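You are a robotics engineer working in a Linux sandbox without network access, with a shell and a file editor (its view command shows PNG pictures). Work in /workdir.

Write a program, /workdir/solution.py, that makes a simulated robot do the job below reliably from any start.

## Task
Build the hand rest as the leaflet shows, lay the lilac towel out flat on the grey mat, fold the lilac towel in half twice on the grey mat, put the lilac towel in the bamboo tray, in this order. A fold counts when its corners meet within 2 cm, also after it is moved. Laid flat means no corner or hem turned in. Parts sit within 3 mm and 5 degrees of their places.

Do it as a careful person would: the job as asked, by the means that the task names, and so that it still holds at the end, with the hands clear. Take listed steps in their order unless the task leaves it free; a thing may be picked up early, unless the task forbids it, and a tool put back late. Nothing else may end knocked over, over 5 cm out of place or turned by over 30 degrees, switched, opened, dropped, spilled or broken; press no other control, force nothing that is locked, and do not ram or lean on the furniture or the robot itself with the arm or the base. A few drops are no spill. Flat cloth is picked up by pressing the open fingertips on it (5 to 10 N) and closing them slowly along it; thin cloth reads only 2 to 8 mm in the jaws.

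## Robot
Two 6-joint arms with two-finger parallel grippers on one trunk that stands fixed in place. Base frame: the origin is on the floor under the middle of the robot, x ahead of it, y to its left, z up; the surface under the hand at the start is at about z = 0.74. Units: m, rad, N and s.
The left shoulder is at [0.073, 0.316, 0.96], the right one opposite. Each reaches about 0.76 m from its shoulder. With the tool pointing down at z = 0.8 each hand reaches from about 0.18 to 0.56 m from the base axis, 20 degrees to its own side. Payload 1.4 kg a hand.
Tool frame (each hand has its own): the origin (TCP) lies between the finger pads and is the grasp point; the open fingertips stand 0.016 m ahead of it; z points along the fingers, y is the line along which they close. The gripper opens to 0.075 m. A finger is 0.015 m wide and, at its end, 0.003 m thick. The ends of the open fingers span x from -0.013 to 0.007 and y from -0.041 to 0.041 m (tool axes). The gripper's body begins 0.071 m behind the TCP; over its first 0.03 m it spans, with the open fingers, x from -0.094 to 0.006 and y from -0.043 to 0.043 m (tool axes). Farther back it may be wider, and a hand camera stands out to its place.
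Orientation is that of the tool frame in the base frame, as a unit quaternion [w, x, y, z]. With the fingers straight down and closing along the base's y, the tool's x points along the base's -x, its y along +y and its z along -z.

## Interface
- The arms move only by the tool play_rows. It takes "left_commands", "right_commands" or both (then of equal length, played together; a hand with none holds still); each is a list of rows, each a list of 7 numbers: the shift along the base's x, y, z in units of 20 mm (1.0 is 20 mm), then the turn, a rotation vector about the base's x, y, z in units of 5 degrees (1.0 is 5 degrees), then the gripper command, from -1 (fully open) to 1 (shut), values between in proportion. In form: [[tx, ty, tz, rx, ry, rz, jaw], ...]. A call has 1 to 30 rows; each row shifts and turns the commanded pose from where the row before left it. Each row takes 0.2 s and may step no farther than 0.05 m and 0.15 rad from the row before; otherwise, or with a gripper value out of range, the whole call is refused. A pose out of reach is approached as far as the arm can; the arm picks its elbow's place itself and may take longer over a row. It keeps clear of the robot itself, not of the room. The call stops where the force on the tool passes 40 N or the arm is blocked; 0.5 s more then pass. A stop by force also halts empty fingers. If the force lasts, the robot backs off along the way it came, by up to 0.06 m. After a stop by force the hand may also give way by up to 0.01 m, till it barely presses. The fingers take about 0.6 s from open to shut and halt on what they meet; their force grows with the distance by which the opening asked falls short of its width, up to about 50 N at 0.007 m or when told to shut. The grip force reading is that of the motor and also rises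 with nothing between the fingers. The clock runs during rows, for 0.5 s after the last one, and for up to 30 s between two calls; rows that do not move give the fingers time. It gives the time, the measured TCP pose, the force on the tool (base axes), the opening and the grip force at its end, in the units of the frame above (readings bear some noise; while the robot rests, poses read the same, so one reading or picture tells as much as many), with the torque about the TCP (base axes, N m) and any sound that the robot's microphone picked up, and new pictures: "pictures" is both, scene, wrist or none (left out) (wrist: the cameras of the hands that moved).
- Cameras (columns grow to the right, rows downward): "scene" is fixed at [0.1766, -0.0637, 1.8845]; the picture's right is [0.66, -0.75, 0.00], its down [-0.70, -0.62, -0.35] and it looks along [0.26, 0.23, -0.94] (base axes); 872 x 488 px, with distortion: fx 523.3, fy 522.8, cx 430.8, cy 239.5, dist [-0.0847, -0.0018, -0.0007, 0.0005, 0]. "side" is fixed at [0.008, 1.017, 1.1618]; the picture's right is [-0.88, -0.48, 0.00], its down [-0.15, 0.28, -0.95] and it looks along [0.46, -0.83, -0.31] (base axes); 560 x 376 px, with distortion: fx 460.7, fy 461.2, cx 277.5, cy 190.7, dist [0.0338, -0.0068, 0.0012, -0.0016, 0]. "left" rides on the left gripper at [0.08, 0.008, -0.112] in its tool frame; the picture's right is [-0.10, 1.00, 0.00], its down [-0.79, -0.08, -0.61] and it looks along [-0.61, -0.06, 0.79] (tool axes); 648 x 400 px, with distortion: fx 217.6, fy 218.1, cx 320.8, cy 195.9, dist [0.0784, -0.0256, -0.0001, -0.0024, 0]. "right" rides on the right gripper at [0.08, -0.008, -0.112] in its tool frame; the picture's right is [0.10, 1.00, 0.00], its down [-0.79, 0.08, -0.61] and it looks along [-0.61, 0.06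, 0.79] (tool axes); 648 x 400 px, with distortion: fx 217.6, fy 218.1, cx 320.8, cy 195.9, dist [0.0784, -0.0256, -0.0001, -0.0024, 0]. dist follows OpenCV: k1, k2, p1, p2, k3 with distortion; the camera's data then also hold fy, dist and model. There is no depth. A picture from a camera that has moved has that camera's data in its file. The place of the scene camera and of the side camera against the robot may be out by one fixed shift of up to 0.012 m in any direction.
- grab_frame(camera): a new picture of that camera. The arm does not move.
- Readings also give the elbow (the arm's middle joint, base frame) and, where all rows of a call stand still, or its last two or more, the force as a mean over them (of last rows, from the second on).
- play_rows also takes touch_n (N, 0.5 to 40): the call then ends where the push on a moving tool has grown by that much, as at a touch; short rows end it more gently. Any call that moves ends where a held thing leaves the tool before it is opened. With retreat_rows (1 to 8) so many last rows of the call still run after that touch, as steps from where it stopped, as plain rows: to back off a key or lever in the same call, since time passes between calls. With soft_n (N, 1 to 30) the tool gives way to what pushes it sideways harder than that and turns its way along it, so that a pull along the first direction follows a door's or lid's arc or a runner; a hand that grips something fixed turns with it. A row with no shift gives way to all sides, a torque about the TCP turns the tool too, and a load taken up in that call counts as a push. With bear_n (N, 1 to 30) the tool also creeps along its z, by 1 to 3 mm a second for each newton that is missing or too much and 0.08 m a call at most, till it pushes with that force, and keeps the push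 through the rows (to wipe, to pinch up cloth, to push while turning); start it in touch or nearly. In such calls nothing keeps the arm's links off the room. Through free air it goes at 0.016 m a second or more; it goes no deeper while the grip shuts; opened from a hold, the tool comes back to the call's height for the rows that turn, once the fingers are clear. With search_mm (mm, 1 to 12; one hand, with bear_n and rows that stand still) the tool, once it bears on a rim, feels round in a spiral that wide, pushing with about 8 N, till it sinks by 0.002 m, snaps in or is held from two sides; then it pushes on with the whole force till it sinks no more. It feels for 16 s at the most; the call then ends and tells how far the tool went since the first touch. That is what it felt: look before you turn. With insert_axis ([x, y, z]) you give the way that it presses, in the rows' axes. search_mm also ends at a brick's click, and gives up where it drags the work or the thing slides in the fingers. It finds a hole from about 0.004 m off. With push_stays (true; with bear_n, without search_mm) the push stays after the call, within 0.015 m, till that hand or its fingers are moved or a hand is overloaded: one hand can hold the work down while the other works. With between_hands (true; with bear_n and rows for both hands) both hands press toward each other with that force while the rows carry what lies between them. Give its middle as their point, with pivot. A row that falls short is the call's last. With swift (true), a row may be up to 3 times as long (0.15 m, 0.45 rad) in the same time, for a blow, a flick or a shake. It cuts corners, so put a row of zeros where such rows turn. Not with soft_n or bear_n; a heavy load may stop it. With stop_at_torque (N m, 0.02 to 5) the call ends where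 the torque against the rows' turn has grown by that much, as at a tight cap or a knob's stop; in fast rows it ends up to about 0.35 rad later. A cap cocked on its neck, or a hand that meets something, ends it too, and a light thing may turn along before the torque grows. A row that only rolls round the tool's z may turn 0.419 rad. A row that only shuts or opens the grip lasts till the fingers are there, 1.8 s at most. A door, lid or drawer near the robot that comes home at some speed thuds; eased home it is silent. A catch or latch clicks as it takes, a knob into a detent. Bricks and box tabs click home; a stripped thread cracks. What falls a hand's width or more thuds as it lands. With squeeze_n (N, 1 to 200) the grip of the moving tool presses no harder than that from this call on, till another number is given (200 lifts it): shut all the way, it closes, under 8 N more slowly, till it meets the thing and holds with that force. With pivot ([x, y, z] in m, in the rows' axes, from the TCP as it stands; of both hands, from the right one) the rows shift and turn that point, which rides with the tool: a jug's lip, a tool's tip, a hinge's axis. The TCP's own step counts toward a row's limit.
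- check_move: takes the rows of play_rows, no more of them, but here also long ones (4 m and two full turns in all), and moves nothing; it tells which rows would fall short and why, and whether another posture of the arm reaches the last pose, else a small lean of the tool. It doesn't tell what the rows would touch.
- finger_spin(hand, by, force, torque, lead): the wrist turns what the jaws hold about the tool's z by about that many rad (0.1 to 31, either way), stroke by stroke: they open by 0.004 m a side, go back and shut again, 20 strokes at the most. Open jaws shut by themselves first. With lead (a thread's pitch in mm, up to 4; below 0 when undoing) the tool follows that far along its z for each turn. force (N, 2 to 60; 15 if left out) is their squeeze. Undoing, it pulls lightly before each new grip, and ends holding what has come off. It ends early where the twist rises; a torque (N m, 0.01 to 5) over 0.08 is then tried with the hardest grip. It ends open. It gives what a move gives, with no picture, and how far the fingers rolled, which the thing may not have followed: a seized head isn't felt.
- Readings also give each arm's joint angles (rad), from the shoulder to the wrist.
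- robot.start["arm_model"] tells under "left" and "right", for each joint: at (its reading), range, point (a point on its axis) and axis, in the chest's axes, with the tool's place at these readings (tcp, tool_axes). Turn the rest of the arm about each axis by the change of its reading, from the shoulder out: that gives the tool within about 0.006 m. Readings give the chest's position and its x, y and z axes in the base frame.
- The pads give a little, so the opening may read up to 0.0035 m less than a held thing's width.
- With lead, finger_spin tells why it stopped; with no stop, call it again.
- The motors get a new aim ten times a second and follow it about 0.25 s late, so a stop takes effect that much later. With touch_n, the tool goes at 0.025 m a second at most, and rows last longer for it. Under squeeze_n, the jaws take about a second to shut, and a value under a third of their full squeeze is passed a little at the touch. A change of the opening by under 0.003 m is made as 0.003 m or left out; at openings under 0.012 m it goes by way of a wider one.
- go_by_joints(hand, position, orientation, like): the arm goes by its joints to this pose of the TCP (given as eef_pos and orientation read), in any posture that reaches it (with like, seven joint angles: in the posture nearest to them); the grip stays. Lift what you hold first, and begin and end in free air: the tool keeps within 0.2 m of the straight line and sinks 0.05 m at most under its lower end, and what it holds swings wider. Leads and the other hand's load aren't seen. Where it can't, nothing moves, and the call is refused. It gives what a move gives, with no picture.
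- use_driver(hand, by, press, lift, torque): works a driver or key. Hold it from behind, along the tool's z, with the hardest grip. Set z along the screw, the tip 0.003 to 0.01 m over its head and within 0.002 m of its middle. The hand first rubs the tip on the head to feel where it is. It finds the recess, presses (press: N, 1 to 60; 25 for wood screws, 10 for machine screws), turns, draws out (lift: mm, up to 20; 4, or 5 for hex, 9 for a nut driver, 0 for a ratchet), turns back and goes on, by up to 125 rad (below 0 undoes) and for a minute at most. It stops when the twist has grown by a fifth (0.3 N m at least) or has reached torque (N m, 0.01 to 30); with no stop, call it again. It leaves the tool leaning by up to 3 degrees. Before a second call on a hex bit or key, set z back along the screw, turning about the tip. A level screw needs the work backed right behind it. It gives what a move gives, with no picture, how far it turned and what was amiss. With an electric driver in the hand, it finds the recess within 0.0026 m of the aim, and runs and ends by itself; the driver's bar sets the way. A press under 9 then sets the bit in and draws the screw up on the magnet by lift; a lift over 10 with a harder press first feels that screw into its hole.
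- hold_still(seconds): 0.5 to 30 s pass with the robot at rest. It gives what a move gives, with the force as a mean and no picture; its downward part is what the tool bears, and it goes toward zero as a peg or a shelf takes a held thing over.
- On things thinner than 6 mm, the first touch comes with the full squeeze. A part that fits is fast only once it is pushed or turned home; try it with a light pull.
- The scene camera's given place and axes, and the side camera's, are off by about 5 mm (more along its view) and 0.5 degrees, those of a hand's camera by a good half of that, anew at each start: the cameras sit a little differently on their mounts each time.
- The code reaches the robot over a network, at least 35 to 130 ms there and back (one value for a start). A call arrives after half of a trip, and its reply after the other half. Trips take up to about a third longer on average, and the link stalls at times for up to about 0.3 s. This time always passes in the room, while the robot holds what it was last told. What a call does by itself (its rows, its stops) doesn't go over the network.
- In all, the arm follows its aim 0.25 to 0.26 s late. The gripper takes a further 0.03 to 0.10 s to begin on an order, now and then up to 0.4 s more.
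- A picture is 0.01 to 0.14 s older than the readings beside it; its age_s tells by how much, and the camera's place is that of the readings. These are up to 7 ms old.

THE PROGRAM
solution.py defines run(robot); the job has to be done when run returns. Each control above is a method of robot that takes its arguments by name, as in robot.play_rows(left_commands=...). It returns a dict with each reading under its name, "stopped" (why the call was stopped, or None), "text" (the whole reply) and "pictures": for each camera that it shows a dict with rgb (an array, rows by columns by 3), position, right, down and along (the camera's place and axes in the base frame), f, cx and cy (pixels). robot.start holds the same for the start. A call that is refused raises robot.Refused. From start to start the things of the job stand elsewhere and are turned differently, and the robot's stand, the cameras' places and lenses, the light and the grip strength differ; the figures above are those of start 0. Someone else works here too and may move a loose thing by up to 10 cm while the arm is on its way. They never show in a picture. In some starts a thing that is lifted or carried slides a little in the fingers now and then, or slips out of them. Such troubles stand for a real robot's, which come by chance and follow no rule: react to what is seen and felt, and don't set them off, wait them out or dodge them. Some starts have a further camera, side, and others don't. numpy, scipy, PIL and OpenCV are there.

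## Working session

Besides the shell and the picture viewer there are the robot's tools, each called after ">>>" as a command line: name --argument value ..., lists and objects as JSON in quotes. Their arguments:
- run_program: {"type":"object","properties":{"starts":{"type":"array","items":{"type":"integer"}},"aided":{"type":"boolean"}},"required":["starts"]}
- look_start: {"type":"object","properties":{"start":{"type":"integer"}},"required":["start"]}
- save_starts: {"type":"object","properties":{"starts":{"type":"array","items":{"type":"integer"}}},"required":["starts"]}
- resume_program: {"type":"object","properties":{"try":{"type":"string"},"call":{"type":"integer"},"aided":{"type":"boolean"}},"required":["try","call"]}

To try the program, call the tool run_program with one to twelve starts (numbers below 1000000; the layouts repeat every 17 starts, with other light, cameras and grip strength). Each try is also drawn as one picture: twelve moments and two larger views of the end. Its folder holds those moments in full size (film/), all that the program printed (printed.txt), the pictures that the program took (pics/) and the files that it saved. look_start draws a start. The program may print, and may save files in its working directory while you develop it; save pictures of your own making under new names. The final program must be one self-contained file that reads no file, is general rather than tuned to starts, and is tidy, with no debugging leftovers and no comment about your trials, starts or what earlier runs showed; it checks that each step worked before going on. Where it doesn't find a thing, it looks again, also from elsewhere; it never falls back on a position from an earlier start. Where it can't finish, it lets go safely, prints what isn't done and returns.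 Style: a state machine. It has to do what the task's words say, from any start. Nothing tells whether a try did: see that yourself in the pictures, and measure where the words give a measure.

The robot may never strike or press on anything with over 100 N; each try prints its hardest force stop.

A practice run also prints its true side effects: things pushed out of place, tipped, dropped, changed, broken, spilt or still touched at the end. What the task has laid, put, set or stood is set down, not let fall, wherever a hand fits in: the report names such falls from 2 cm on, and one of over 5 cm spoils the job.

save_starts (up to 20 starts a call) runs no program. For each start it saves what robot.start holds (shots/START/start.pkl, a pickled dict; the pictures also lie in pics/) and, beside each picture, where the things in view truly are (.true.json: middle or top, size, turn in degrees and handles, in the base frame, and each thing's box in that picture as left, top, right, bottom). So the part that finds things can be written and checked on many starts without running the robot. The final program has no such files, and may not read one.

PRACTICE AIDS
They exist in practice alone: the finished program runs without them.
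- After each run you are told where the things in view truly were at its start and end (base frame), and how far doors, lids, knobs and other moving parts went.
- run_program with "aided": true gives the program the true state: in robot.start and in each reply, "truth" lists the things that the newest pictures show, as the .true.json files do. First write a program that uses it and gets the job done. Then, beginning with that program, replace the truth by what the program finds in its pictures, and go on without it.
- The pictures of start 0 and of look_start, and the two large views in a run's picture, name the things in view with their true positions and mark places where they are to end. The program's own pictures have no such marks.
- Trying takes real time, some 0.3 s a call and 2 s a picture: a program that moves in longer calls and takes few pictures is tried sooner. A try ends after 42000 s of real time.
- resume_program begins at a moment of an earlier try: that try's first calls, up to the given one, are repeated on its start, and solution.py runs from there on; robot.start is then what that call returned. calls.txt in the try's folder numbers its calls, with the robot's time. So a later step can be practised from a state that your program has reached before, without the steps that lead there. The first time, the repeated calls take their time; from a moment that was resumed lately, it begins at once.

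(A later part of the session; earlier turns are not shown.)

```bash
cd /workdir && cat src/65_towel_steps.py dev/j.py; ls runs/092_start136 runs/088_start122 runs/087_start105
```

```text
# ---------------------------------------------------------------------------------------------
# Spreading, folding and putting away
# ---------------------------------------------------------------------------------------------

# The towel's outline when flat, folded once and folded twice: depth, width, and how far it may be off.
FLAT, HALF, QUARTER = (0.296, 0.296, 0.014), (0.151, 0.302, 0.022), (0.153, 0.155, 0.024)
FOLD_GAP = 0.02

# Where the fingertips end the first fold, from the near corners: ahead and to the left. The right corner is laid a
# little inward, as the upper layer goes round the inside of the second fold and comes out the farther for it.
FOLD_ENDS = {"left": (0.003, -0.007), "right": (0.009, 0.026)}


def spread_middle(mat):
    """Where on the mat the flat towel is best reached by both hands."""
    return placed([np.clip(0.43 - mat[0], -0.035, -0.005), np.clip(-0.02 - mat[1], -0.022, 0.008), 0.0], mat)


def off_arm(point, hand, place):
    """How far a point is, seen from above, from the arm whose hand is at the place."""
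    arm, point = (place - SHOULDER[hand.side])[:2], (point - SHOULDER[hand.side])[:2]
    return norm(point - np.clip(point @ arm / (arm @ arm), 0, 1) * arm)


def best_hem(rig, towel, boxes, freshness):
    """The two corners, one for each hand, that most likely have one hem between them: score, corners and length."""
    pairs, best = [], (0.0, None, 0.0)
    for first, second in itertools.permutations(towel.tips(), 2):
        right, left = sorted((first, second), key=lambda corner: corner.tip[1])
        length, across = towel.between(first, second), left.tip - right.tip
        room = min(off_arm(left.tip, rig.right, right.tip), off_arm(right.tip, rig.left, left.tip))
        if 0.24 < length < 0.36 and room > 0.2 and across[1] > 0.3 * norm(across):
            score = first.score * second.score * freshness(first, second) / (1 + ((length - 0.28) / 0.04) ** 2)
            pairs.append((score, {rig.left: left, rig.right: right}, length))
    for score, corners, length in sorted(pairs, key=lambda pair: -pair[0]):
        pinches = score > best[0] and plan_corners(corners, boxes)
        if pinches:
            score /= 1 + sum(pinch.cost for pinch in pinches.values()) / 2
            best = max(best, (score, corners, length), key=lambda pair: pair[0])
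    return best


def hang_and_lay(rig, corners, length, boxes, middle):
    """Lifts the towel by two corners till it hangs free, and lays it down toward the robot round the middle."""
    pinches = take_corners(rig, corners, boxes)
    left, right = rig.left.fingertips, rig.right.fingertips
    start = np.r_[(left + right) / 2 + 0.04 * UP, heading(left - right), norm(left - right)]
    span, near = np.clip(length + 0.015, 0.27, TOWEL) - 0.028, middle[0] - TOWEL / 2 + 0.014
    top = np.array([near + TOWEL + 0.05, middle[1], MAT_Z + TOWEL + 0.025, np.pi / 2, span])
    low = np.array([near + 0.03, middle[1], MAT_Z + 0.03, np.pi / 2, span])
    rise = np.linspace(start, top, 8)
    rise[:, 2] = start[2] + (top[2] - start[2]) * np.sin(np.linspace(0, np.pi / 2, 8))
    way = np.vstack([rise, np.linspace(top, low, 9)[1:], low - [0.03, 0, 0.025, 0, 0]])
    up, down, outward = {}, {}, {}
    for hand, pinch in pinches.items():
        sign = SIGN[hand.side]
        points = np.array([step[:3] + sign * step[4] / 2 * bearing(step[3]) for step in way])
        outward[hand] = unit(sign * Y - X)
        last = hem_yaw(pinch, sign * unit(right - left), -sign * Y, -outward[hand])
        hanging = last + sign * np.pi / 4
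        yaws = np.r_[np.linspace(pinch.yaw, hanging, 8), np.linspace(hanging, last, 9)]
        yaws = sign * np.minimum(sign * yaws, max(0.7, sign * pinch.yaw))
        up[hand], down[hand] = upright(hand, points[:8], yaws[:8]), upright(hand, points[8:], yaws[8:])
    carry(rig, up, speed=0.18)
    rig.note("hang")
    carry(rig, down)
    rig.note("laid")
    let_go(rig, outward, 0.014)


def runway(hand, mat, boxes):
    """The two ends of the stretch, from before the tray across the mat, along which a hand pulls the towel open."""
    start = placed([-0.09, -0.48, 0.0], mat)
    direction = unit(placed([0.02, 0.0, 0.0], mat) - start)
    within = [point for point in start + np.arange(0, 0.69, 0.015)[:, None] * direction
              if hand.least_tilt(point, tool_axes(azimuth(hand.side, point))) < 0.75]
    clear = [point for point in within if clearance(point[None] + 0.02 * UP, boxes) > 0.07]
    if len(clear) < 2:
        raise Trouble("there is no room to pull the towel open")
    return clear[0], clear[-1]


def best_lead(hand, towel, goal, boxes, freshness):
    """The corner by which the hand best pulls the towel to the goal; None if it reaches none."""
    choices = []
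    for corner in towel.tips():
        pinch = plan_pinch(hand, corner, boxes)
        leading = 0.6 + 0.4 * unit(corner.tip - towel.middle) @ unit(goal - towel.middle)
        if pinch:
            choices.append((corner.score * freshness(corner) * leading / (1 + pinch.cost), corner))
    return max(choices, key=lambda choice: choice[0], default=(0.0, None))[1]


def take_top_layer(rig, towel, near, boxes):
    """Pinches up a ridge of the uppermost cloth with both fingers, about there and rather with the right hand."""
    pinches = []
    for point, hand in itertools.product(towel.points[::12], rig.hands.values()):
        spot = point + 0.045 * unit(towel.middle - point)
        across = bearing(azimuth(hand.side, spot) + np.pi / 2)
        pinch = plan_pinch(hand, Corner(spot - 0.02 * across, across, np.pi, 0.0, 0), boxes, 0.02, 0.0, 0.0)
        if pinch:
            cost = pinch.cost + 10 * norm(point - near) + 5 * (hand is rig.left)
            pinches.append(pinch._replace(cost=cost, point=pinch.point + 0.025 * UP, inward=0 * X, width=0.04))
    if not pinches:
        raise Trouble("the towel is out of reach")
    pinch = min(pinches, key=lambda pinch: pinch.cost)
    stand_over(rig, {pinch.hand: (pinch.point, pinch.yaw)})
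    pinch_up(rig, [pinch])
    if not pinch.hand.holds:
        raise Trouble("the towel could not be pinched")
    return pinch._replace(inward=unit(at_height(towel.middle - pinch.point, 0.0)))


def pull_open(rig, pinch, start, goal):
    """Pulls the pinched cloth across the table to the goal, so that the rest trails behind it and opens.

    Where the goal is too near for that, the towel is first lifted till it hangs, and taken to the start."""
    hand = pinch.hand
    here, steps = hand.fingertips, np.linspace(0, 1, 9)[:, None]
    if norm(goal - here) < 0.25 or (here - start) @ unit(goal - start) > 0.3 or here[0] > goal[0]:
        top = start + 0.38 * UP
        rise = np.vstack([np.linspace(here, at_height(here, top[2] - 0.1), 4)[1:], top])
        carry(rig, {hand: upright(hand, rise, pinch.yaw)})
        here = start + 0.3 * unit(goal - start)
        points = np.vstack([np.linspace(top, here + 0.06 * UP, 5)[1:-1],
                            np.linspace(here + 0.06 * UP, goal + 0.03 * UP, 5)])
    else:
        points = here + steps * (goal - here) + (0.03 + 0.04 * np.sin(np.pi * steps)) * UP
    points = np.vstack([points, goal + 0.006 * UP])
    swing = wrap(heading(here - goal) - heading(pinch.inward))
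    way = upright(hand, points, pinch.yaw + swing * np.minimum(1, np.linspace(0, 2, len(points))))
    carry(rig, {hand: way})
    rig.note("dragged")
    let_go(rig, {hand: turn((tool_yaw(way[1][-1]) - pinch.yaw) * UP) @ -pinch.inward}, 0.014)


def fold_once(rig, towel, boxes):
    """Folds the far hem onto the near one, with a hand at each corner."""
    near_right, far_right, far_left, near_left = towel.frame_corners()
    targets = {rig.left: near_left, rig.right: near_right}
    stand_over(rig, {hand: (corner.tip + 0.03 * X, SIGN[hand.side] * 0.6) for hand, corner in targets.items()})
    targets = {hand: close_look(hand, corner) for hand, corner in targets.items()}
    across = unit(targets[rig.left].tip - targets[rig.right].tip)
    ways, outward = {}, {}
    for hand, pinch in take_corners(rig, {rig.left: far_left, rig.right: far_right}, boxes).items():
        hem = -SIGN[hand.side] * across
        inward = unit(hem + np.cross(across, UP))
        end = at_height(targets[hand].tip + np.dot(FOLD_ENDS[hand.side], [np.cross(across, UP), across]), MAT_Z + 0.015)
        turns = np.linspace(hem_yaw(pinch, hem, hem, inward), pinch.yaw, 12)
        has_room = hand is rig.left or end[0] > 0.295
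        yaw = next((yaw for yaw in turns if has_room and abs(hand.least_tilt(end, tool_axes(yaw))) < 0.35), pinch.yaw)
        points = arch(hand.fingertips - 0.01 * UP, end, 0.085)
        ways[hand] = upright(hand, points, np.linspace(pinch.yaw, yaw, len(points)))
        outward[hand] = -inward
    carry(rig, ways, speed=0.12)
    rig.note("folded")
    let_go(rig, outward)


def edge_between(first, second):
    """The middle of the edge from one corner anticlockwise to the next."""
    return Corner((first.tip + second.tip) / 2, np.cross(UP, unit(second.tip - first.tip)), np.pi, 1.0, 0)


def look_at_edge(hand, edge, z):
    """The middle of the folded towel's short edge as the hand's own camera sees it."""
    stand_over(hand.rig, {hand: (edge.tip, 0.0)}, 0.14)
    outline = Outline.find(hand.look(), Chart.around(edge.tip, 0.13, 0.001), z)
    seen = outline and outline.edge_near(edge, TOWEL / 2)
    if not seen:
        raise Trouble("an edge of the towel is not where it was")
    LOG("edge", hand.side, seen.tip, seen.tip - edge.tip, seen.inward)
    return seen


def fold_again(rig, towel, boxes):
    """Folds the right edge of the doubled towel onto its left edge, with one hand at the middle of that edge."""
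    near_right, far_right, far_left, near_left = towel.frame_corners()
    edge, target = edge_between(near_right, far_right), edge_between(far_left, near_left)

    def plan(hand, edge, deeper=0.0):
        edge = edge._replace(tip=edge.tip + 0.01 * np.cross(UP, edge.inward))
        return plan_pinch(hand, edge, boxes + [robot_stand()], 0.028 + deeper, 0.005 + deeper / 3, 0.0,
                          lambda pinch: 2 * abs(wrap(pinch.yaw)))

    def cost(hand):
        pinch, end = plan(hand, edge), target.tip + 0.03 * (target.inward + UP)
        return pinch.cost + 1.5 * abs(hand.least_tilt(end, tool_axes(0.0))) if pinch else np.inf

    hand = min(rig.hands.values(), key=cost)
    target = look_at_edge(hand, target, 0.749)
    for deeper in (0.0, 0.005, 0.01):
        seen = look_at_edge(hand, edge, 0.749)
        pinch = plan(hand, seen, deeper)
        if pinch is None:
            raise Trouble("the doubled towel's edge is out of reach")
        pinch_up(rig, [pinch], 0.0036)
        if hand.holds:
            break
    else:
        raise Trouble("both layers of the doubled towel could not be pinched")
    along, spin = np.cross(UP, target.inward), wrap(heading(-target.inward) - heading(pinch.inward))
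    short = 0.016 + 7 * (np.clip(hand.width, 0.0038, 0.005) - 0.0042)
    end = target.tip + short * target.inward + ((hand.fingertips - seen.tip) @ along + 0.003) * along
    end = at_height(end, MAT_Z + 0.025)
    end -= 0.023 * at_height(hand.route([end], [tool_axes(pinch.yaw + spin)])[0].axes[:, 2], 0.0)
    points = arch(hand.fingertips - 0.01 * UP, end, 0.08)
    carry(rig, {hand: (points, [tool_axes(pinch.yaw + spin * share, pinch.tilt * (1 - share))
                                for share in np.linspace(0, 1, len(points))])}, speed=0.12)
    rig.note("folded")
    let_go(rig, {hand: -target.inward})


def take_closed_corner(hand, towel, boxes):
    """Pinches the corner of the folded towel where both folds meet, which holds every layer."""
    corner = towel.frame_corners()[1]._replace(score=0.0)
    for depth, least in ((0.028, 0.0036), (0.034, 0.0036), (0.040, 0.002)):
        pinch = plan_pinch(hand, corner, boxes, depth, 0.012, 0.45)
        if pinch:
            stand_over(hand.rig, {hand: (pinch.point, pinch.yaw)})
            pinch = plan_pinch(hand, close_look(hand, corner, 0.756), boxes, depth, 0.012, 0.45)
        if pinch:
            pinch_up(hand.rig, [pinch], least)
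        if hand.holds:
            return pinch
    raise Trouble("the folded towel's closed corner could not be pinched")


def way_into(tray):
    """Points along the tray's diagonal, from before its near left corner over the rim to its far right one."""
    diagonal = Solid.level(at_height(tray.middle, MAT_Z), tray.yaw - np.pi / 4)
    return diagonal.points(np.array([[-0.21, -0.015, 0.035], [-0.17, -0.012, 0.045], [-0.1, -0.005, 0.055],
                                     [-0.05, 0.0, 0.055], [0.0, 0.0, 0.045], [0.045, 0.002, 0.04],
                                     [0.08, 0.004, 0.03]]))


def put_in_tray(rig, towel, tray, boxes):
    """Draws the folded towel by its closed corner, so that the layers trail evenly, over the rim into the tray."""
    hand = rig.right
    pinch = take_closed_corner(hand, towel, boxes)
    points = way_into(tray)
    points = np.vstack([np.linspace(hand.fingertips + 0.01 * UP, points[0], 4)[:-1], points])
    for part in (points[:6], points[6:]):
        carry(rig, {hand: upright(hand, part, pinch.yaw)}, speed=0.08)
    rig.note("down")
    let_go(rig, {hand: 0 * X})


def look_from_low(hand, corner):
    """A picture from the open hand just before a corner, leant back so that its camera sees under the layers."""
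    hand.opening, yaw = OPEN, heading(corner.ahead) - 0.2
    hand.travel(*hand.route([at_height(corner.top - 0.035 * bearing(yaw), MAT_Z + 0.05)], [tool_axes(yaw, 0.45)])[0])
    return hand.look()
import os, pickle, time, glob, copy, traceback, builtins
np.set_printoptions(precision=3, suppress=True, linewidth=200)
def print(*a,**k):
    with open('log.txt','a') as f: builtins.print(*a,file=f,**k)
START=int(os.getcwd().split('start')[-1].split('_')[0]) if 'start' in os.getcwd() else -1
class Spy:
    def __init__(s,robot): s.r=robot; s.start=robot.start; s.Refused=robot.Refused; s.n=0; s.truth={}; s.t=0; s.note(robot.start); s.last=None
    def note(s,rep):
        tr=rep.get('truth') or []
        for t in tr:
            if t['name']!='gold post': s.truth[t['name']]=t
        s.truth['posts']=[t for t in tr if t['name']=='gold post']
        s.t=rep.get('time',s.t)
    def __getattr__(s,k):
        def f(**kw):
            rep=getattr(s.r,k)(**kw); s.n+=1; s.note(rep)
            open('texts.txt','a').write(f"--- {s.n} {k} { {a:(len(b) if a.endswith('commands') else b) for a,b in kw.items()} }\n{rep.get('text','')[:1500]}\n")
            if 'out of reach' in rep.get('text',''): print('   !!',s.n,[l[:170] for l in rep['text'].split('\n') if 'out of reach' in l])
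            if rep.get('stopped') and 'touch_n' not in kw: print('   !stop',s.n,rep['stopped'][:150])
            return rep
        return f
def fmt(x):
    if isinstance(x,Plan): return f'plan(from {fmt(x.thing)} to {fmt(x.goal)} lift {x.lift} cost {x.grip.cost:.2f} w {x.grip.width})'
    if isinstance(x,Solid): return f"<{' '.join('%.1f'%v for v in x.middle*1000)} | {' '.join('%.1f'%v for v in np.degrees(turn_between(np.eye(3),x.axes)))}>"
    if isinstance(x,np.ndarray): return '('+' '.join('%.0f'%v for v in x.ravel()*1000)+')'
    return f'{x:.3g}' if isinstance(x,float) else str(x)
class DevJob(Job):
    STOP=None; noting=False; KEEP=('first_fold','second_fold','put_away','check_tray','straighten_fold','check_folds')
    def __init__(s,robot):
        s.spy=Spy(robot); Job.__init__(s,s.spy); rig=s.rig; s.k=0; s.t0=time.time(); s.tmat=None
        rig.note=s.note; rig.log=s.log; globals()['LOG']=s.log; s.first=None; s.tag='x'
        scene=rig.scene
        def sc():
            v=scene(); s.keep(s.tag,'scene',v); return v
        rig.scene=sc
        for h in rig.hands.values():
            def lk(h=h,look=h.look):
                v=look()
                if s.tag in s.KEEP and not s.noting: s.keep(s.tag,h.side,v)
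                return v
            h.look=lk
        if 'grey mat' in s.spy.truth: s.tmat=np.r_[s.spy.truth['grey mat']['top'],0]
        t=robot.start['time']
        if t>1:
            fs=glob.glob(f'/workdir/my/state/{START}_*.pkl'); q=np.r_[robot.start['left_joint angles'],robot.start['right_joint angles']]
            f=min(fs,key=lambda f:abs(float(f.split('_')[-1][:-4])-t)); S=pickle.load(open(f,'rb')); print('resumed',f,t)
            s.first=S.pop('state'); s.spy.n=S.pop('n'); rig.scene_change,rig.greys,c=S.pop('rig'); s.__dict__.update(S); s.uncalibrated=[]
            s.tray=s.tray and Solid(*s.tray)
            if s.flat: d=s.flat; s.flat=Outline.__new__(Outline); s.flat.__dict__.update(d)
            if s.bench:
                b=s.bench; s.bench=B=Bench.__new__(Bench); B.foot=b['foot'] and Solid(*b['foot']); B.cushion=b['cushion'] and Solid(*b['cushion']); B.filled=b['filled']; B.posts=[]; B.close_looks=[]
            for a in SIDES: rig.hands[a].errors,rig.hands[a].mount,rig.hands[a].opening=c[a]
    def log(s,*a): print(f'[{s.spy.n}]',*map(fmt,a))
    def mine(s,p): return placed(np.array(p)-s.tmat[:3],s.mat)
    def keep(s,tag,c,v):
        s.k+=1; n=f's{s.k:03d}_{tag}_{c}'; cv2.imwrite(n+'.png',v.image[:,:,::-1].astype(np.uint8))
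        pickle.dump((v.image.astype(np.uint8),v.position,v.axes,v.lens,np.packbits(v.hidden),s.spy.truth.get('lilac towel'),s.mat,s.tmat,v.grey,dict(s.spy.truth)),open(n+'.pkl','wb'))
    def note(s,tag,*more):
        hs=[h for h in s.rig.hands.values() if h.opening==0 or h in more]
        if s.tmat is not None:
            s.noting=True
            for h in hs: s.keep(tag,h.side,h.look())
            s.noting=False
        print(f'[{s.spy.n}]',tag,f's{s.k}',*[f"{h.side[0]} p={fmt(h.fingertips)} w={h.width*1000:.1f}" for h in hs]); s.truth(False)
    def truth(s,parts=True):
        T=s.spy.truth
        if s.tmat is None or s.mat is None: return
        if s.done and 'lilac towel' in T:
            t=T['lilac towel']; c=s.mine(t['own_corners'])
            print('     T open',t['lies_open'],*map(fmt,c),'gaps',[int(1000*norm((a-b)[:2])) for i,a in enumerate(c[:3]) for b in c[i+1:]] if s.folds or s.tag=='first_fold' else '')
        else:
            m=lambda t:fmt(s.mine(t['centre']))
            print('     T',*[f"{n[-7:]}{m(T[n])}y{T[n]['yaw']:.0f}t{T[n]['tilt']}" for n in ('hand rest foot','wrist cushion') if n in T],*[f"{m(t)}t{t['tilt']}" for t in T['posts']])
    def step(s,state):
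        if s.first: state=getattr(s,s.first); s.first=None
        s.tag=name=state.__name__
        if name.startswith('survey'):
            b=s.bench and dict(foot=s.bench.foot and tuple(s.bench.foot),cushion=s.bench.cushion and tuple(s.bench.cushion),filled=s.bench.filled)
            rig=s.rig; S=dict(state=name,n=s.spy.n,rig=(rig.scene_change,rig.greys,{a:(h.errors,h.mount,h.opening) for a,h in rig.hands.items()}),bench=b,
                   **{k:getattr(s,k) for k in 'mat tmat folds done cushion_pressed overhang'.split()},flat=s.flat and s.flat.__dict__,tray=s.tray and tuple(s.tray))
            pickle.dump(S,open(f'/workdir/my/state/{START}_{s.spy.t:.1f}.pkl','wb'))
        print(f'== {name} call {s.spy.n} t={s.spy.t} real={time.time()-s.t0:.0f}')
        try: nxt=state()
        except (Trouble,s.spy.Refused):
            s.note('trouble'); raise
        except Exception:
            print('CRASH',traceback.format_exc()); return None
        if name.startswith('survey'): print(f'   s{s.k}',f'area {s.towel.area/TOWEL**2:.2f}' if s.towel else (s.bench.filled,[int(stands(p)) for p in s.bench.posts])); s.truth()
        if nxt is None: print('END',s.tries['first_fold'])
        if nxt and s.STOP and s.STOP(nxt.__name__): return None
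        return nxt
def run(robot):
    DevJob(robot).run()
def variant():
    n=0
    while True:
        try: os.mkdir(f'/workdir/my/var/{n}'); return n
        except FileExistsError: n+=1
runs/087_start105:
calls.txt
film.png
printed.txt
solution.py

runs/088_start122:

runs/092_start136:
```

```bash
cd /workdir && df -h . /tmp | cat; free -g; nproc; ls my/state | wc -l; ls my/state | grep -E '^(136|151)_' ; du -sh runs my shots pics 2>/dev/null; ls runs/*/log.txt 2>/dev/null | wc -l; ls runs/*/log.txt | tail -3
```

```text
Filesystem      Size  Used Avail Use% Mounted on
/dev/vda        252G   18G   64G  22% /
/dev/vda        252G   18G   64G  22% /
               total        used        free      shared  buff/cache   available
Mem:               3           0           3           0           0           3
Swap:              0           0           0
2
2308
16G	runs
36M	my
83M	shots
4.0K	pics
185
runs/084_start92/log.txt
runs/085_start71/log.txt
runs/086_start71/log.txt
```

```bash
cd /workdir && cat src/45_parts_sight.py; cat dev/t_posts.py; cat dev/lint.py
```

```text
# ---------------------------------------------------------------------------------------------
# Seeing the parts of the hand rest
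# ---------------------------------------------------------------------------------------------

def mat_colour(views, mat):
    """The colour that the grey mat has for one camera."""
    grid = placed(np.dstack(np.meshgrid(*[np.linspace(-0.16, 0.16, 21)] * 2, 0.0)).reshape(-1, 3), mat)
    pixels = [view.pixels(grid) for view in views]
    return np.median(np.vstack([sample(view.image, p[view.shows(p)]) for view, p in zip(views, pixels)]), 0)


def tints(view, sigma=1.0):
    """Log red over green, log blue over green and log brightness, all against the mat's colour."""
    logs = np.log(blur(view.image, sigma) / view.grey + 0.03)
    return np.dstack([logs[..., 0] - logs[..., 1], logs[..., 2] - logs[..., 1], logs.mean(2)])


def ramp(values, low, high):
    return np.clip((values - low) / (high - low), 0.0, 1.0).astype(np.float32)


def colours(view):
    """How white, pale, black, gold, pink and wooden each pixel is, from 0 to 1."""
    red, blue, bright = np.moveaxis(tints(view, 0.8), 2, 0)
    colourless = ramp(blue - red, -0.42, -0.25) * ramp(red, 0.25, 0.15)
    return {"white": colourless * ramp(bright, 0.1, 0.35),
            "pale": colourless * ramp(bright, -0.3, -0.05),
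            "black": ramp(bright, -0.2, -1.0),
            "gold": ramp(-blue - red, 0.27, 0.45) * ramp(-blue, 0.5, 0.7),
            "pink": ramp(red + blue, 0.05, 0.35) * ramp(red - blue, 0.15, 0.3),
            "wood": ramp(np.abs(red - 0.19), 0.14, 0.09) * ramp(np.abs(blue + 0.37), 0.21, 0.15)}


def box_outline(view, solid, size, rounding):
    """The outline of a rounded box seen from above: upper edges, but lower ones under the sides that show."""
    points, outward = rectangle(size[:2] - 3 * rounding * np.ones(2), 0.004)
    camera, along = solid.own(view.position), np.cross(UP, outward)
    points = points + 0.5 * rounding * outward
    shows = ((camera - points) * outward).sum(1) > rounding
    points[:, 2] = np.where(shows, -1, 1) * (size[2] / 2 - rounding)
    across = unit(np.cross(along, camera - points))
    return solid.points(points + rounding * across), across @ solid.axes.T, along @ solid.axes.T


def arc(angles):
    return np.stack([np.cos(angles), np.sin(angles), 0 * angles], -1)


def rim_outline(view, foot, hole):
    """The side of a hole's rim that is toward the camera."""
    outward = arc(heading(foot.own(view.position) - hole) + np.linspace(-1.2, 1.2, 16))
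    return foot.points(hole + HOLE_RADIUS * outward), outward @ foot.axes.T, np.cross(UP, outward) @ foot.axes.T


def post_outline(view, post):
    """The outline of a post, which is long along its own z: two sides and two round ends."""
    camera = post.own(view.position)
    toward, side = heading(camera), np.arccos(min(1.0, POST_RADIUS / norm(camera[:2])))
    outward = arc(np.repeat([toward - side, toward + side], 14))
    points = [POST_RADIUS * outward + np.tile(np.linspace(-0.45, 0.45, 14), 2)[:, None] * POST_LENGTH * UP]
    parts = [(outward, np.tile(UP, (28, 1)))]
    for end in (-1, 1):
        cap_shows = end * camera[2] > POST_LENGTH / 2
        outward = arc(toward + np.pi * cap_shows + np.linspace(-1.2, 1.2, 14))
        points.append((POST_RADIUS - POST_BEVEL) * outward + end * (POST_LENGTH / 2 - POST_BEVEL) * UP)
        parts.append((outward + end * UP, np.cross(UP, outward)))
    return (post.points(np.vstack(points)), *(np.vstack(part) @ post.axes.T for part in zip(*parts)))


# How far a part may be from a guess at its place: shift (m) and turn (rad).
ON_TABLE = np.array([0.006, 0.006, 0.0003, 0.002, 0.002, 0.05])
ROUGHLY = np.array([0.006, 0.006, 0.003, 0.005, 0.005, 0.05])
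IN_HAND = np.array([0.004, 0.004, 0.0001, 0.004, 0.004, 0.03])


def fit_solid(outlines, guess, spread, reaches, least_rise):
    change, share = fit_outlines(lambda x: outlines(guess.nudged(x)), np.zeros(6), spread, reaches, least_rise)
    return guess.nudged(change), share


def fit_about(fit, view, guess):
    """The best of the fits that begin at the guess and at places round it."""
    ray = unit(guess.middle - view.position)
    shifts = np.vstack([0 * X, 0.007 * arc(np.arange(6) * np.pi / 3),
                        0.005 * UP, -0.005 * UP, 0.008 * ray, -0.008 * ray])
    return max((fit(view, Solid(guess.middle + shift, guess.axes), ROUGHLY, (6, 3, 2)) for shift in shifts),
               key=lambda found: found[1])


def fit_foot(view, guess, spread, reaches):
    blue = blur(view.image[..., 2], 0.8) / view.grey[2]

    def outlines(foot):
        top = Solid(foot.points(FOOT[2] / 2 * UP), foot.axes)
        return ([(view, -blue, *box_outline(view, foot, FOOT, 0.0006)),
                 (view, -blue, *box_outline(view, top, FOOT * [1, 1, 0], 0.0002))]
                + [(view, blue, *rim_outline(view, foot, hole)) for hole in HOLES])

    return fit_solid(outlines, guess, spread, reaches, 0.025)


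def fit_post(view, guess, spread=ON_TABLE, reaches=(9, 4, 2), on_wood=True):
    signal = (blur(view.image, 0.8) / view.grey) @ np.float32([-0.3 if on_wood else -0.95, 0.0, 1.0])
    return fit_solid(lambda post: [(view, signal, *post_outline(view, post))], guess, spread, reaches, 0.025)


def fit_cushion(view, guess, spread, reaches):
    tint = tints(view, 0.9)
    signal = -tint[..., 0] - tint[..., 1]

    def outlines(cushion):
        pad = Solid(cushion.points((CUSHION[2] - PAD[2]) / 2 * UP), cushion.axes)
        return [(view, signal, *box_outline(view, pad, PAD, PAD_ROUNDING))]

    return fit_solid(outlines, guess, spread, reaches, 0.03)


def silhouette(view, points):
    """The pixels that a convex thing with these outer points covers."""
    mask = np.zeros(view.hidden.shape, np.uint8)
    hull = cv2.convexHull(np.clip(16 * view.pixels(points), -3e4, 3e4).round().astype(np.int32))
    return cv2.fillConvexPoly(mask, hull, 1, cv2.LINE_8, 4) > 0


def post_pixels(view, post):
    ring = POST_RADIUS * arc(np.linspace(0, 2 * np.pi, 16, endpoint=False))
    return silhouette(view, post.points(np.vstack([ring + end * POST_LENGTH / 2 * UP for end in (-1, 1)])))


def box_pixels(view, solid, size):
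    return silhouette(view, solid.points(BOX_CORNERS * size))


def seated_post(foot, hole):
    return Solid(foot.points(hole + (POST_LENGTH / 2 - HOLE_DEPTH) * UP), foot.axes)


def seated_cushion(foot):
    return Solid(foot.points((REST_HEIGHT - FOOT[2] / 2 - CUSHION[2] / 2) * UP), foot.axes)


def standing_post(place, level=TABLE_Z):
    return Solid.level(at_height(place, level + POST_LENGTH / 2))


def lying_post(place, yaw, level=TABLE_Z):
    return Solid(at_height(place, level + POST[0] / 2), turn(yaw * UP) @ turn(np.pi / 2 * Y))


def stands(post):
    return abs(post.axes[2, 2]) > 0.9


def post_guesses(view, chart, gold, level=TABLE_Z):
    """The likeliest standing post and the likeliest lying post on this level, from the gold in the picture."""
    slices = [chart.drawn(view, level + z, gold)[0] for z in np.linspace(0.005, POST_LENGTH - 0.003, 7)]
    column = blur(np.mean(slices, 0), 0.006 / chart.cell)
    _, middle, yaw = chart.best_rectangle(chart.drawn(view, level + POST[0] / 2, gold)[0], POST[:0:-1], 0.009,
                                          np.arange(0, np.pi, np.pi / 18))
    return standing_post(chart.points.reshape(-1, 2)[column.argmax()], level), lying_post(middle, yaw, level)


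def post_near(view, guess, others):
    """The post at about this place as a hand's camera sees it, standing or lying; None if there is none."""
    gold = colours(view)["gold"] * ~view.hidden
    for other in others:
        gold *= ~post_pixels(view, other)
    level = guess.middle[2] - POST[2 if stands(guess) else 0] / 2
    fits = [fit_post(view, post) for post in post_guesses(view, Chart.around(guess.middle, 0.06, 0.002), gold, level)]
    post, share = max(fits, key=lambda fit: fit[1] + gold[post_pixels(view, fit[0])].sum() / (gold.sum() + 1))
    inside = post_pixels(view, post) & ~view.hidden
    return post if share > 0.5 and inside.any() and gold[inside].mean() > 0.5 else None


class Bench:
    """The table and the hand rest's parts as the scene camera shows them.

    Once the foot has all of its posts, the cushion may be up on them and hide them: the rest is then topped."""

    def __init__(self, view, mat, before=None):
        self.view, self.mat, self.colours = view, mat, colours(view)
        self.close_looks = before.close_looks if before else []
        self.chart = Chart(mat[:2] + [-0.3, -0.25], mat[:2] + [0.245, 0.75], 0.003)
        self.find_table()
        seat = seated_cushion(before.foot).middle if before and all(before.filled) else None
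        self.cushion = None if seat is None else self.find_cushion(seat[2])
        self.topped = self.cushion is not None and norm(self.cushion.middle - seat) < 0.025
        if self.topped:
            self.foot, self.filled, self.posts = before.foot, before.filled, []
        else:
            self.cushion, self.foot = self.find_cushion(TABLE_Z + CUSHION[2] / 2), self.find_foot()
            self.filled = [self.foot is not None and self.is_filled(hole) for hole in HOLES]
            self.posts = self.find_posts()

    def drawn(self, colour, z):
        return self.chart.drawn(self.view, z, self.colours[colour])[0]

    def find_table(self):
        local = (self.chart.points - self.mat[:2]) @ turn(self.mat[3] * UP)[:2, :2]
        self.off_mat = np.linalg.norm(np.maximum(np.abs(local) - np.array(MAT_SIZE) / 2, 0), axis=2)
        self.bare = (self.drawn("wood", TABLE_Z) > 0.5) | (self.off_mat < 0.008)
        self.bare = grown(grown(self.bare, 1), -1) & self.chart.drawn(self.view, TABLE_Z)[1]
        self.table = grown(self.chart.under(self.chart.points[largest(grown(self.bare, -4))]), 4)
        self.table &= np.outer(*[ndimage.binary_fill_holes(self.bare.mean(axis) > 0.5) for axis in (1, 0)])

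    def find_cushion(self, z):
        pink = self.drawn("pink", z + (CUSHION[2] - PAD[2]) / 2)
        score, middle, yaw = self.chart.best_rectangle(pink, PAD, 0.02, np.arange(0, np.pi, 0.06))
        if score < 0.45:
            return None
        return fit_cushion(self.view, Solid.level(at_height(middle, z), yaw), ON_TABLE, (4, 2))[0]

    def find_foot(self):
        z = TABLE_Z + FOOT[2]
        white = np.where(self.table & (self.off_mat > 0.015), self.drawn("pale", z), self.drawn("white", z))
        solid = np.maximum(white, ndimage.binary_fill_holes(white > 0.5))
        score, middle, yaw = self.chart.best_rectangle(solid, FOOT, 0.02, np.arange(0, np.pi, 0.06))
        if score < 0.55:
            return None
        return fit_foot(self.view, Solid.level(at_height(middle, TABLE_Z + FOOT[2] / 2), yaw), ON_TABLE, (4, 2))[0]

    def is_filled(self, hole):
        post = seated_post(self.foot, hole)
        shaft = self.view.pixels(post.points(np.linspace(-0.015, 0.03, 8)[:, None] * UP))
        floor = self.view.pixels(self.foot.points(hole))
        return bool(sample(self.colours["white"], shaft).mean() < 0.3
                    and sample(self.colours["gold"], shaft).mean() > 0.25
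                    and sample(self.colours["black"], floor[None])[0] < 0.9)

    def find_posts(self):
        """The posts that are not in the foot: each in turn is put where it covers most gold that the others leave."""
        off_tray = self.chart.points[..., 1] > self.mat[1] - MAT_SIZE[1] / 2 + 0.03
        edge = cv2.convexHull(self.chart.points[self.table & off_tray].astype(np.float32))[:, 0]
        counts = grown(silhouette(self.view, [at_height(point, TABLE_Z) for point in edge]), -2)
        for solid, size in [(self.cushion, CUSHION)] * bool(self.cushion) + [(post, POST) for post in self.seated()]:
            counts &= ~grown(box_pixels(self.view, solid, size), 2)
        gold = cv2.morphologyEx(self.colours["gold"], cv2.MORPH_CLOSE, disc(3))

        def gain_beside(posts):
            covered = np.any([grown(post_pixels(self.view, post), 1) for post in posts if post], axis=0)
            return np.minimum(gold, 0.2 + (counts & ~covered)) - 0.25

        def fitted(*rounds):
            posts = [None] * (len(HOLES) - sum(self.filled))
            for may_lie, k in itertools.product(rounds, range(len(posts))):
                posts[k] = self.likeliest_post(gain_beside(posts[:k] + posts[k + 1:]), may_lie)
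            return [post for post in posts if post]

        def cost(posts):
            return np.maximum(gain_beside(posts), 0).sum() + 10 * sum(not stands(post) for post in posts)

        return [self.resting(post) for post in min(fitted(False, True, True), fitted(True, True), key=cost)]

    def likeliest_post(self, gain, may_lie):
        """In doubt a post is as a hand's camera has shown it, and else it stands."""
        guesses = [*post_guesses(self.view, self.chart, gain), *self.close_looks]
        masks = [post_pixels(self.view, post) for post in guesses]
        scores = [trust * (gain[mask].sum() + np.maximum(gain, 0)[grown(mask, 1) & ~mask].sum())
                  for mask, trust in zip(masks, [1.0, 0.85 * may_lie] + [1.4] * len(self.close_looks))]
        return guesses[np.argmax(scores)] if max(scores) > 0 else None

    def resting(self, post):
        """A post that seems to be inside the foot is on top of it, nearer to the camera."""
        if self.foot is None or np.any(np.abs(self.foot.own(post.middle)[:2]) > FOOT[:2] / 2 + 0.005):
            return post
        ray = self.view.position - post.middle
        return Solid(post.middle + ray * FOOT[2] / ray[2], post.axes)

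    def seated(self):
        return [seated_post(self.foot, hole) for hole, filled in zip(HOLES, self.filled) if filled]

    def obstacles(self, *without):
        """The parts as boxes, but for these."""
        boxes = [(self.foot, FOOT), (self.cushion, CUSHION)] + [(post, POST) for post in self.posts + self.seated()]
        return [(solid, size) for solid, size in boxes if solid and not any(solid is other for other in without)]

    def room(self, *gone):
        """How far each cell is from the table's edge and from everything on it but these boxes."""
        free = self.bare.copy()
        for solid, size in gone:
            free |= self.chart.drawn(self.view, TABLE_Z, grown(box_pixels(self.view, solid, size), 3))[0] > 0.5
        for solid, size in self.obstacles(*[solid for solid, _ in gone]):
            free &= ~self.chart.under(solid.points(BOX_CORNERS * size))
        return self.chart.cell * ndimage.distance_transform_edt(np.pad(self.table & free, 1))[1:-1, 1:-1]
from vis import *
from multiprocessing import Pool
import collections
def one(f):
    try:
        v,P,mat=loadT(f)
        if v.grey is None: return None
        b=Bench(v,mat)
    except Exception as e: return None
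    ft=P.get('hand rest foot'); 
    if b.foot is None or b.cushion is None or ft is None: return None
    if P.get('wrist cushion') and P['wrist cushion'].middle[2]>0.79: return None
    true=[(p.middle,True) for p in P['posts'] if p.middle[2]<0.7765]+[(p,False) for p in P['lying'] if p[2]>0.7]
    out=[]
    for m,st in true:
        c=min(b.posts,key=lambda p:norm((p.middle-m)[:2]),default=None)
        e=norm((c.middle-m)[:2]) if c else 1
        out.append((st,'miss' if e>0.03 else 'ok' if stands(c)==st else 'wrong',e))
    return f,out,len(b.posts)-len(true)
if __name__=='__main__':
    fs=sorted(glob.glob('/workdir/runs/0[5-9]*/s*_survey_parts_scene.pkl')+glob.glob('/workdir/runs/04*/s*_survey_parts_scene.pkl'))
    if sys.argv[1:]:
        seen=collections.Counter(); keep=[]
        for f in fs:
            k=f.split('/')[3].split('_')[1]; seen[k]+=1
            if seen[k] in (1,4) or any(x in f for x in ('081_start69','084_start92','082_start85','081_start68','086_','082_start92','083_','085_')): keep.append(f)
        fs=keep
    with Pool(2) as p: R=[r for r in p.map(one,fs,8) if r]
    C=collections.Counter((st,k) for f,o,_ in R for st,k,e in o); print(len(R),C)
    for st in (True,False):
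        e=np.array([e for f,o,_ in R for s,k,e in o if k=='ok' and s==st]); print(st,np.percentile(e*1000,[50,90,99,100]))
    for f,o,x in R:
        if any(k!='ok' for _,k,_ in o) or x>0: print(f[14:-23],[(st,k) for st,k,e in o if k!='ok'],x)
import ast,collections,re
s=open('/workdir/solution.py').read(); t=ast.parse(s); words=collections.Counter(re.findall(r'\w+',s))
for n in ast.walk(t):
    if isinstance(n,(ast.FunctionDef,ast.ClassDef)) and words[n.name]<2 and not n.name.startswith('__'): print('unused',n.name)
    if isinstance(n,ast.FunctionDef):
        loads={x.id for x in ast.walk(n) if isinstance(x,ast.Name) and isinstance(x.ctx,ast.Load)}
        st={x.id for x in ast.walk(n) if isinstance(x,ast.Name) and isinstance(x.ctx,ast.Store)}|{a.arg for a in n.args.args}
        u=st-loads-{'_','self','cls'}
        if u: print(n.name,'unused locals',u)
for n in t.body:
    if isinstance(n,ast.Assign):
        for x in ast.walk(n.targets[0]):
            if isinstance(x,ast.Name) and words[x.id]<2: print('unused const',x.id)
import builtins
defined={x.id for x in ast.walk(t) if isinstance(x,ast.Name) and isinstance(x.ctx,ast.Store)}|{n.name for n in ast.walk(t) if isinstance(n,(ast.FunctionDef,ast.ClassDef))}|{a.arg for a in ast.walk(t) if isinstance(a,ast.arg)}|set(dir(builtins))|{'np','cv2','ndimage','Rotation','collections','contextlib','functools','itertools','trouble'}
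print('undefined',{x.id for x in ast.walk(t) if isinstance(x,ast.Name)}-defined)
for a in set(re.findall(r'self\.(\w+)',s)):
    if words[a]<2: print('attr',a)
```

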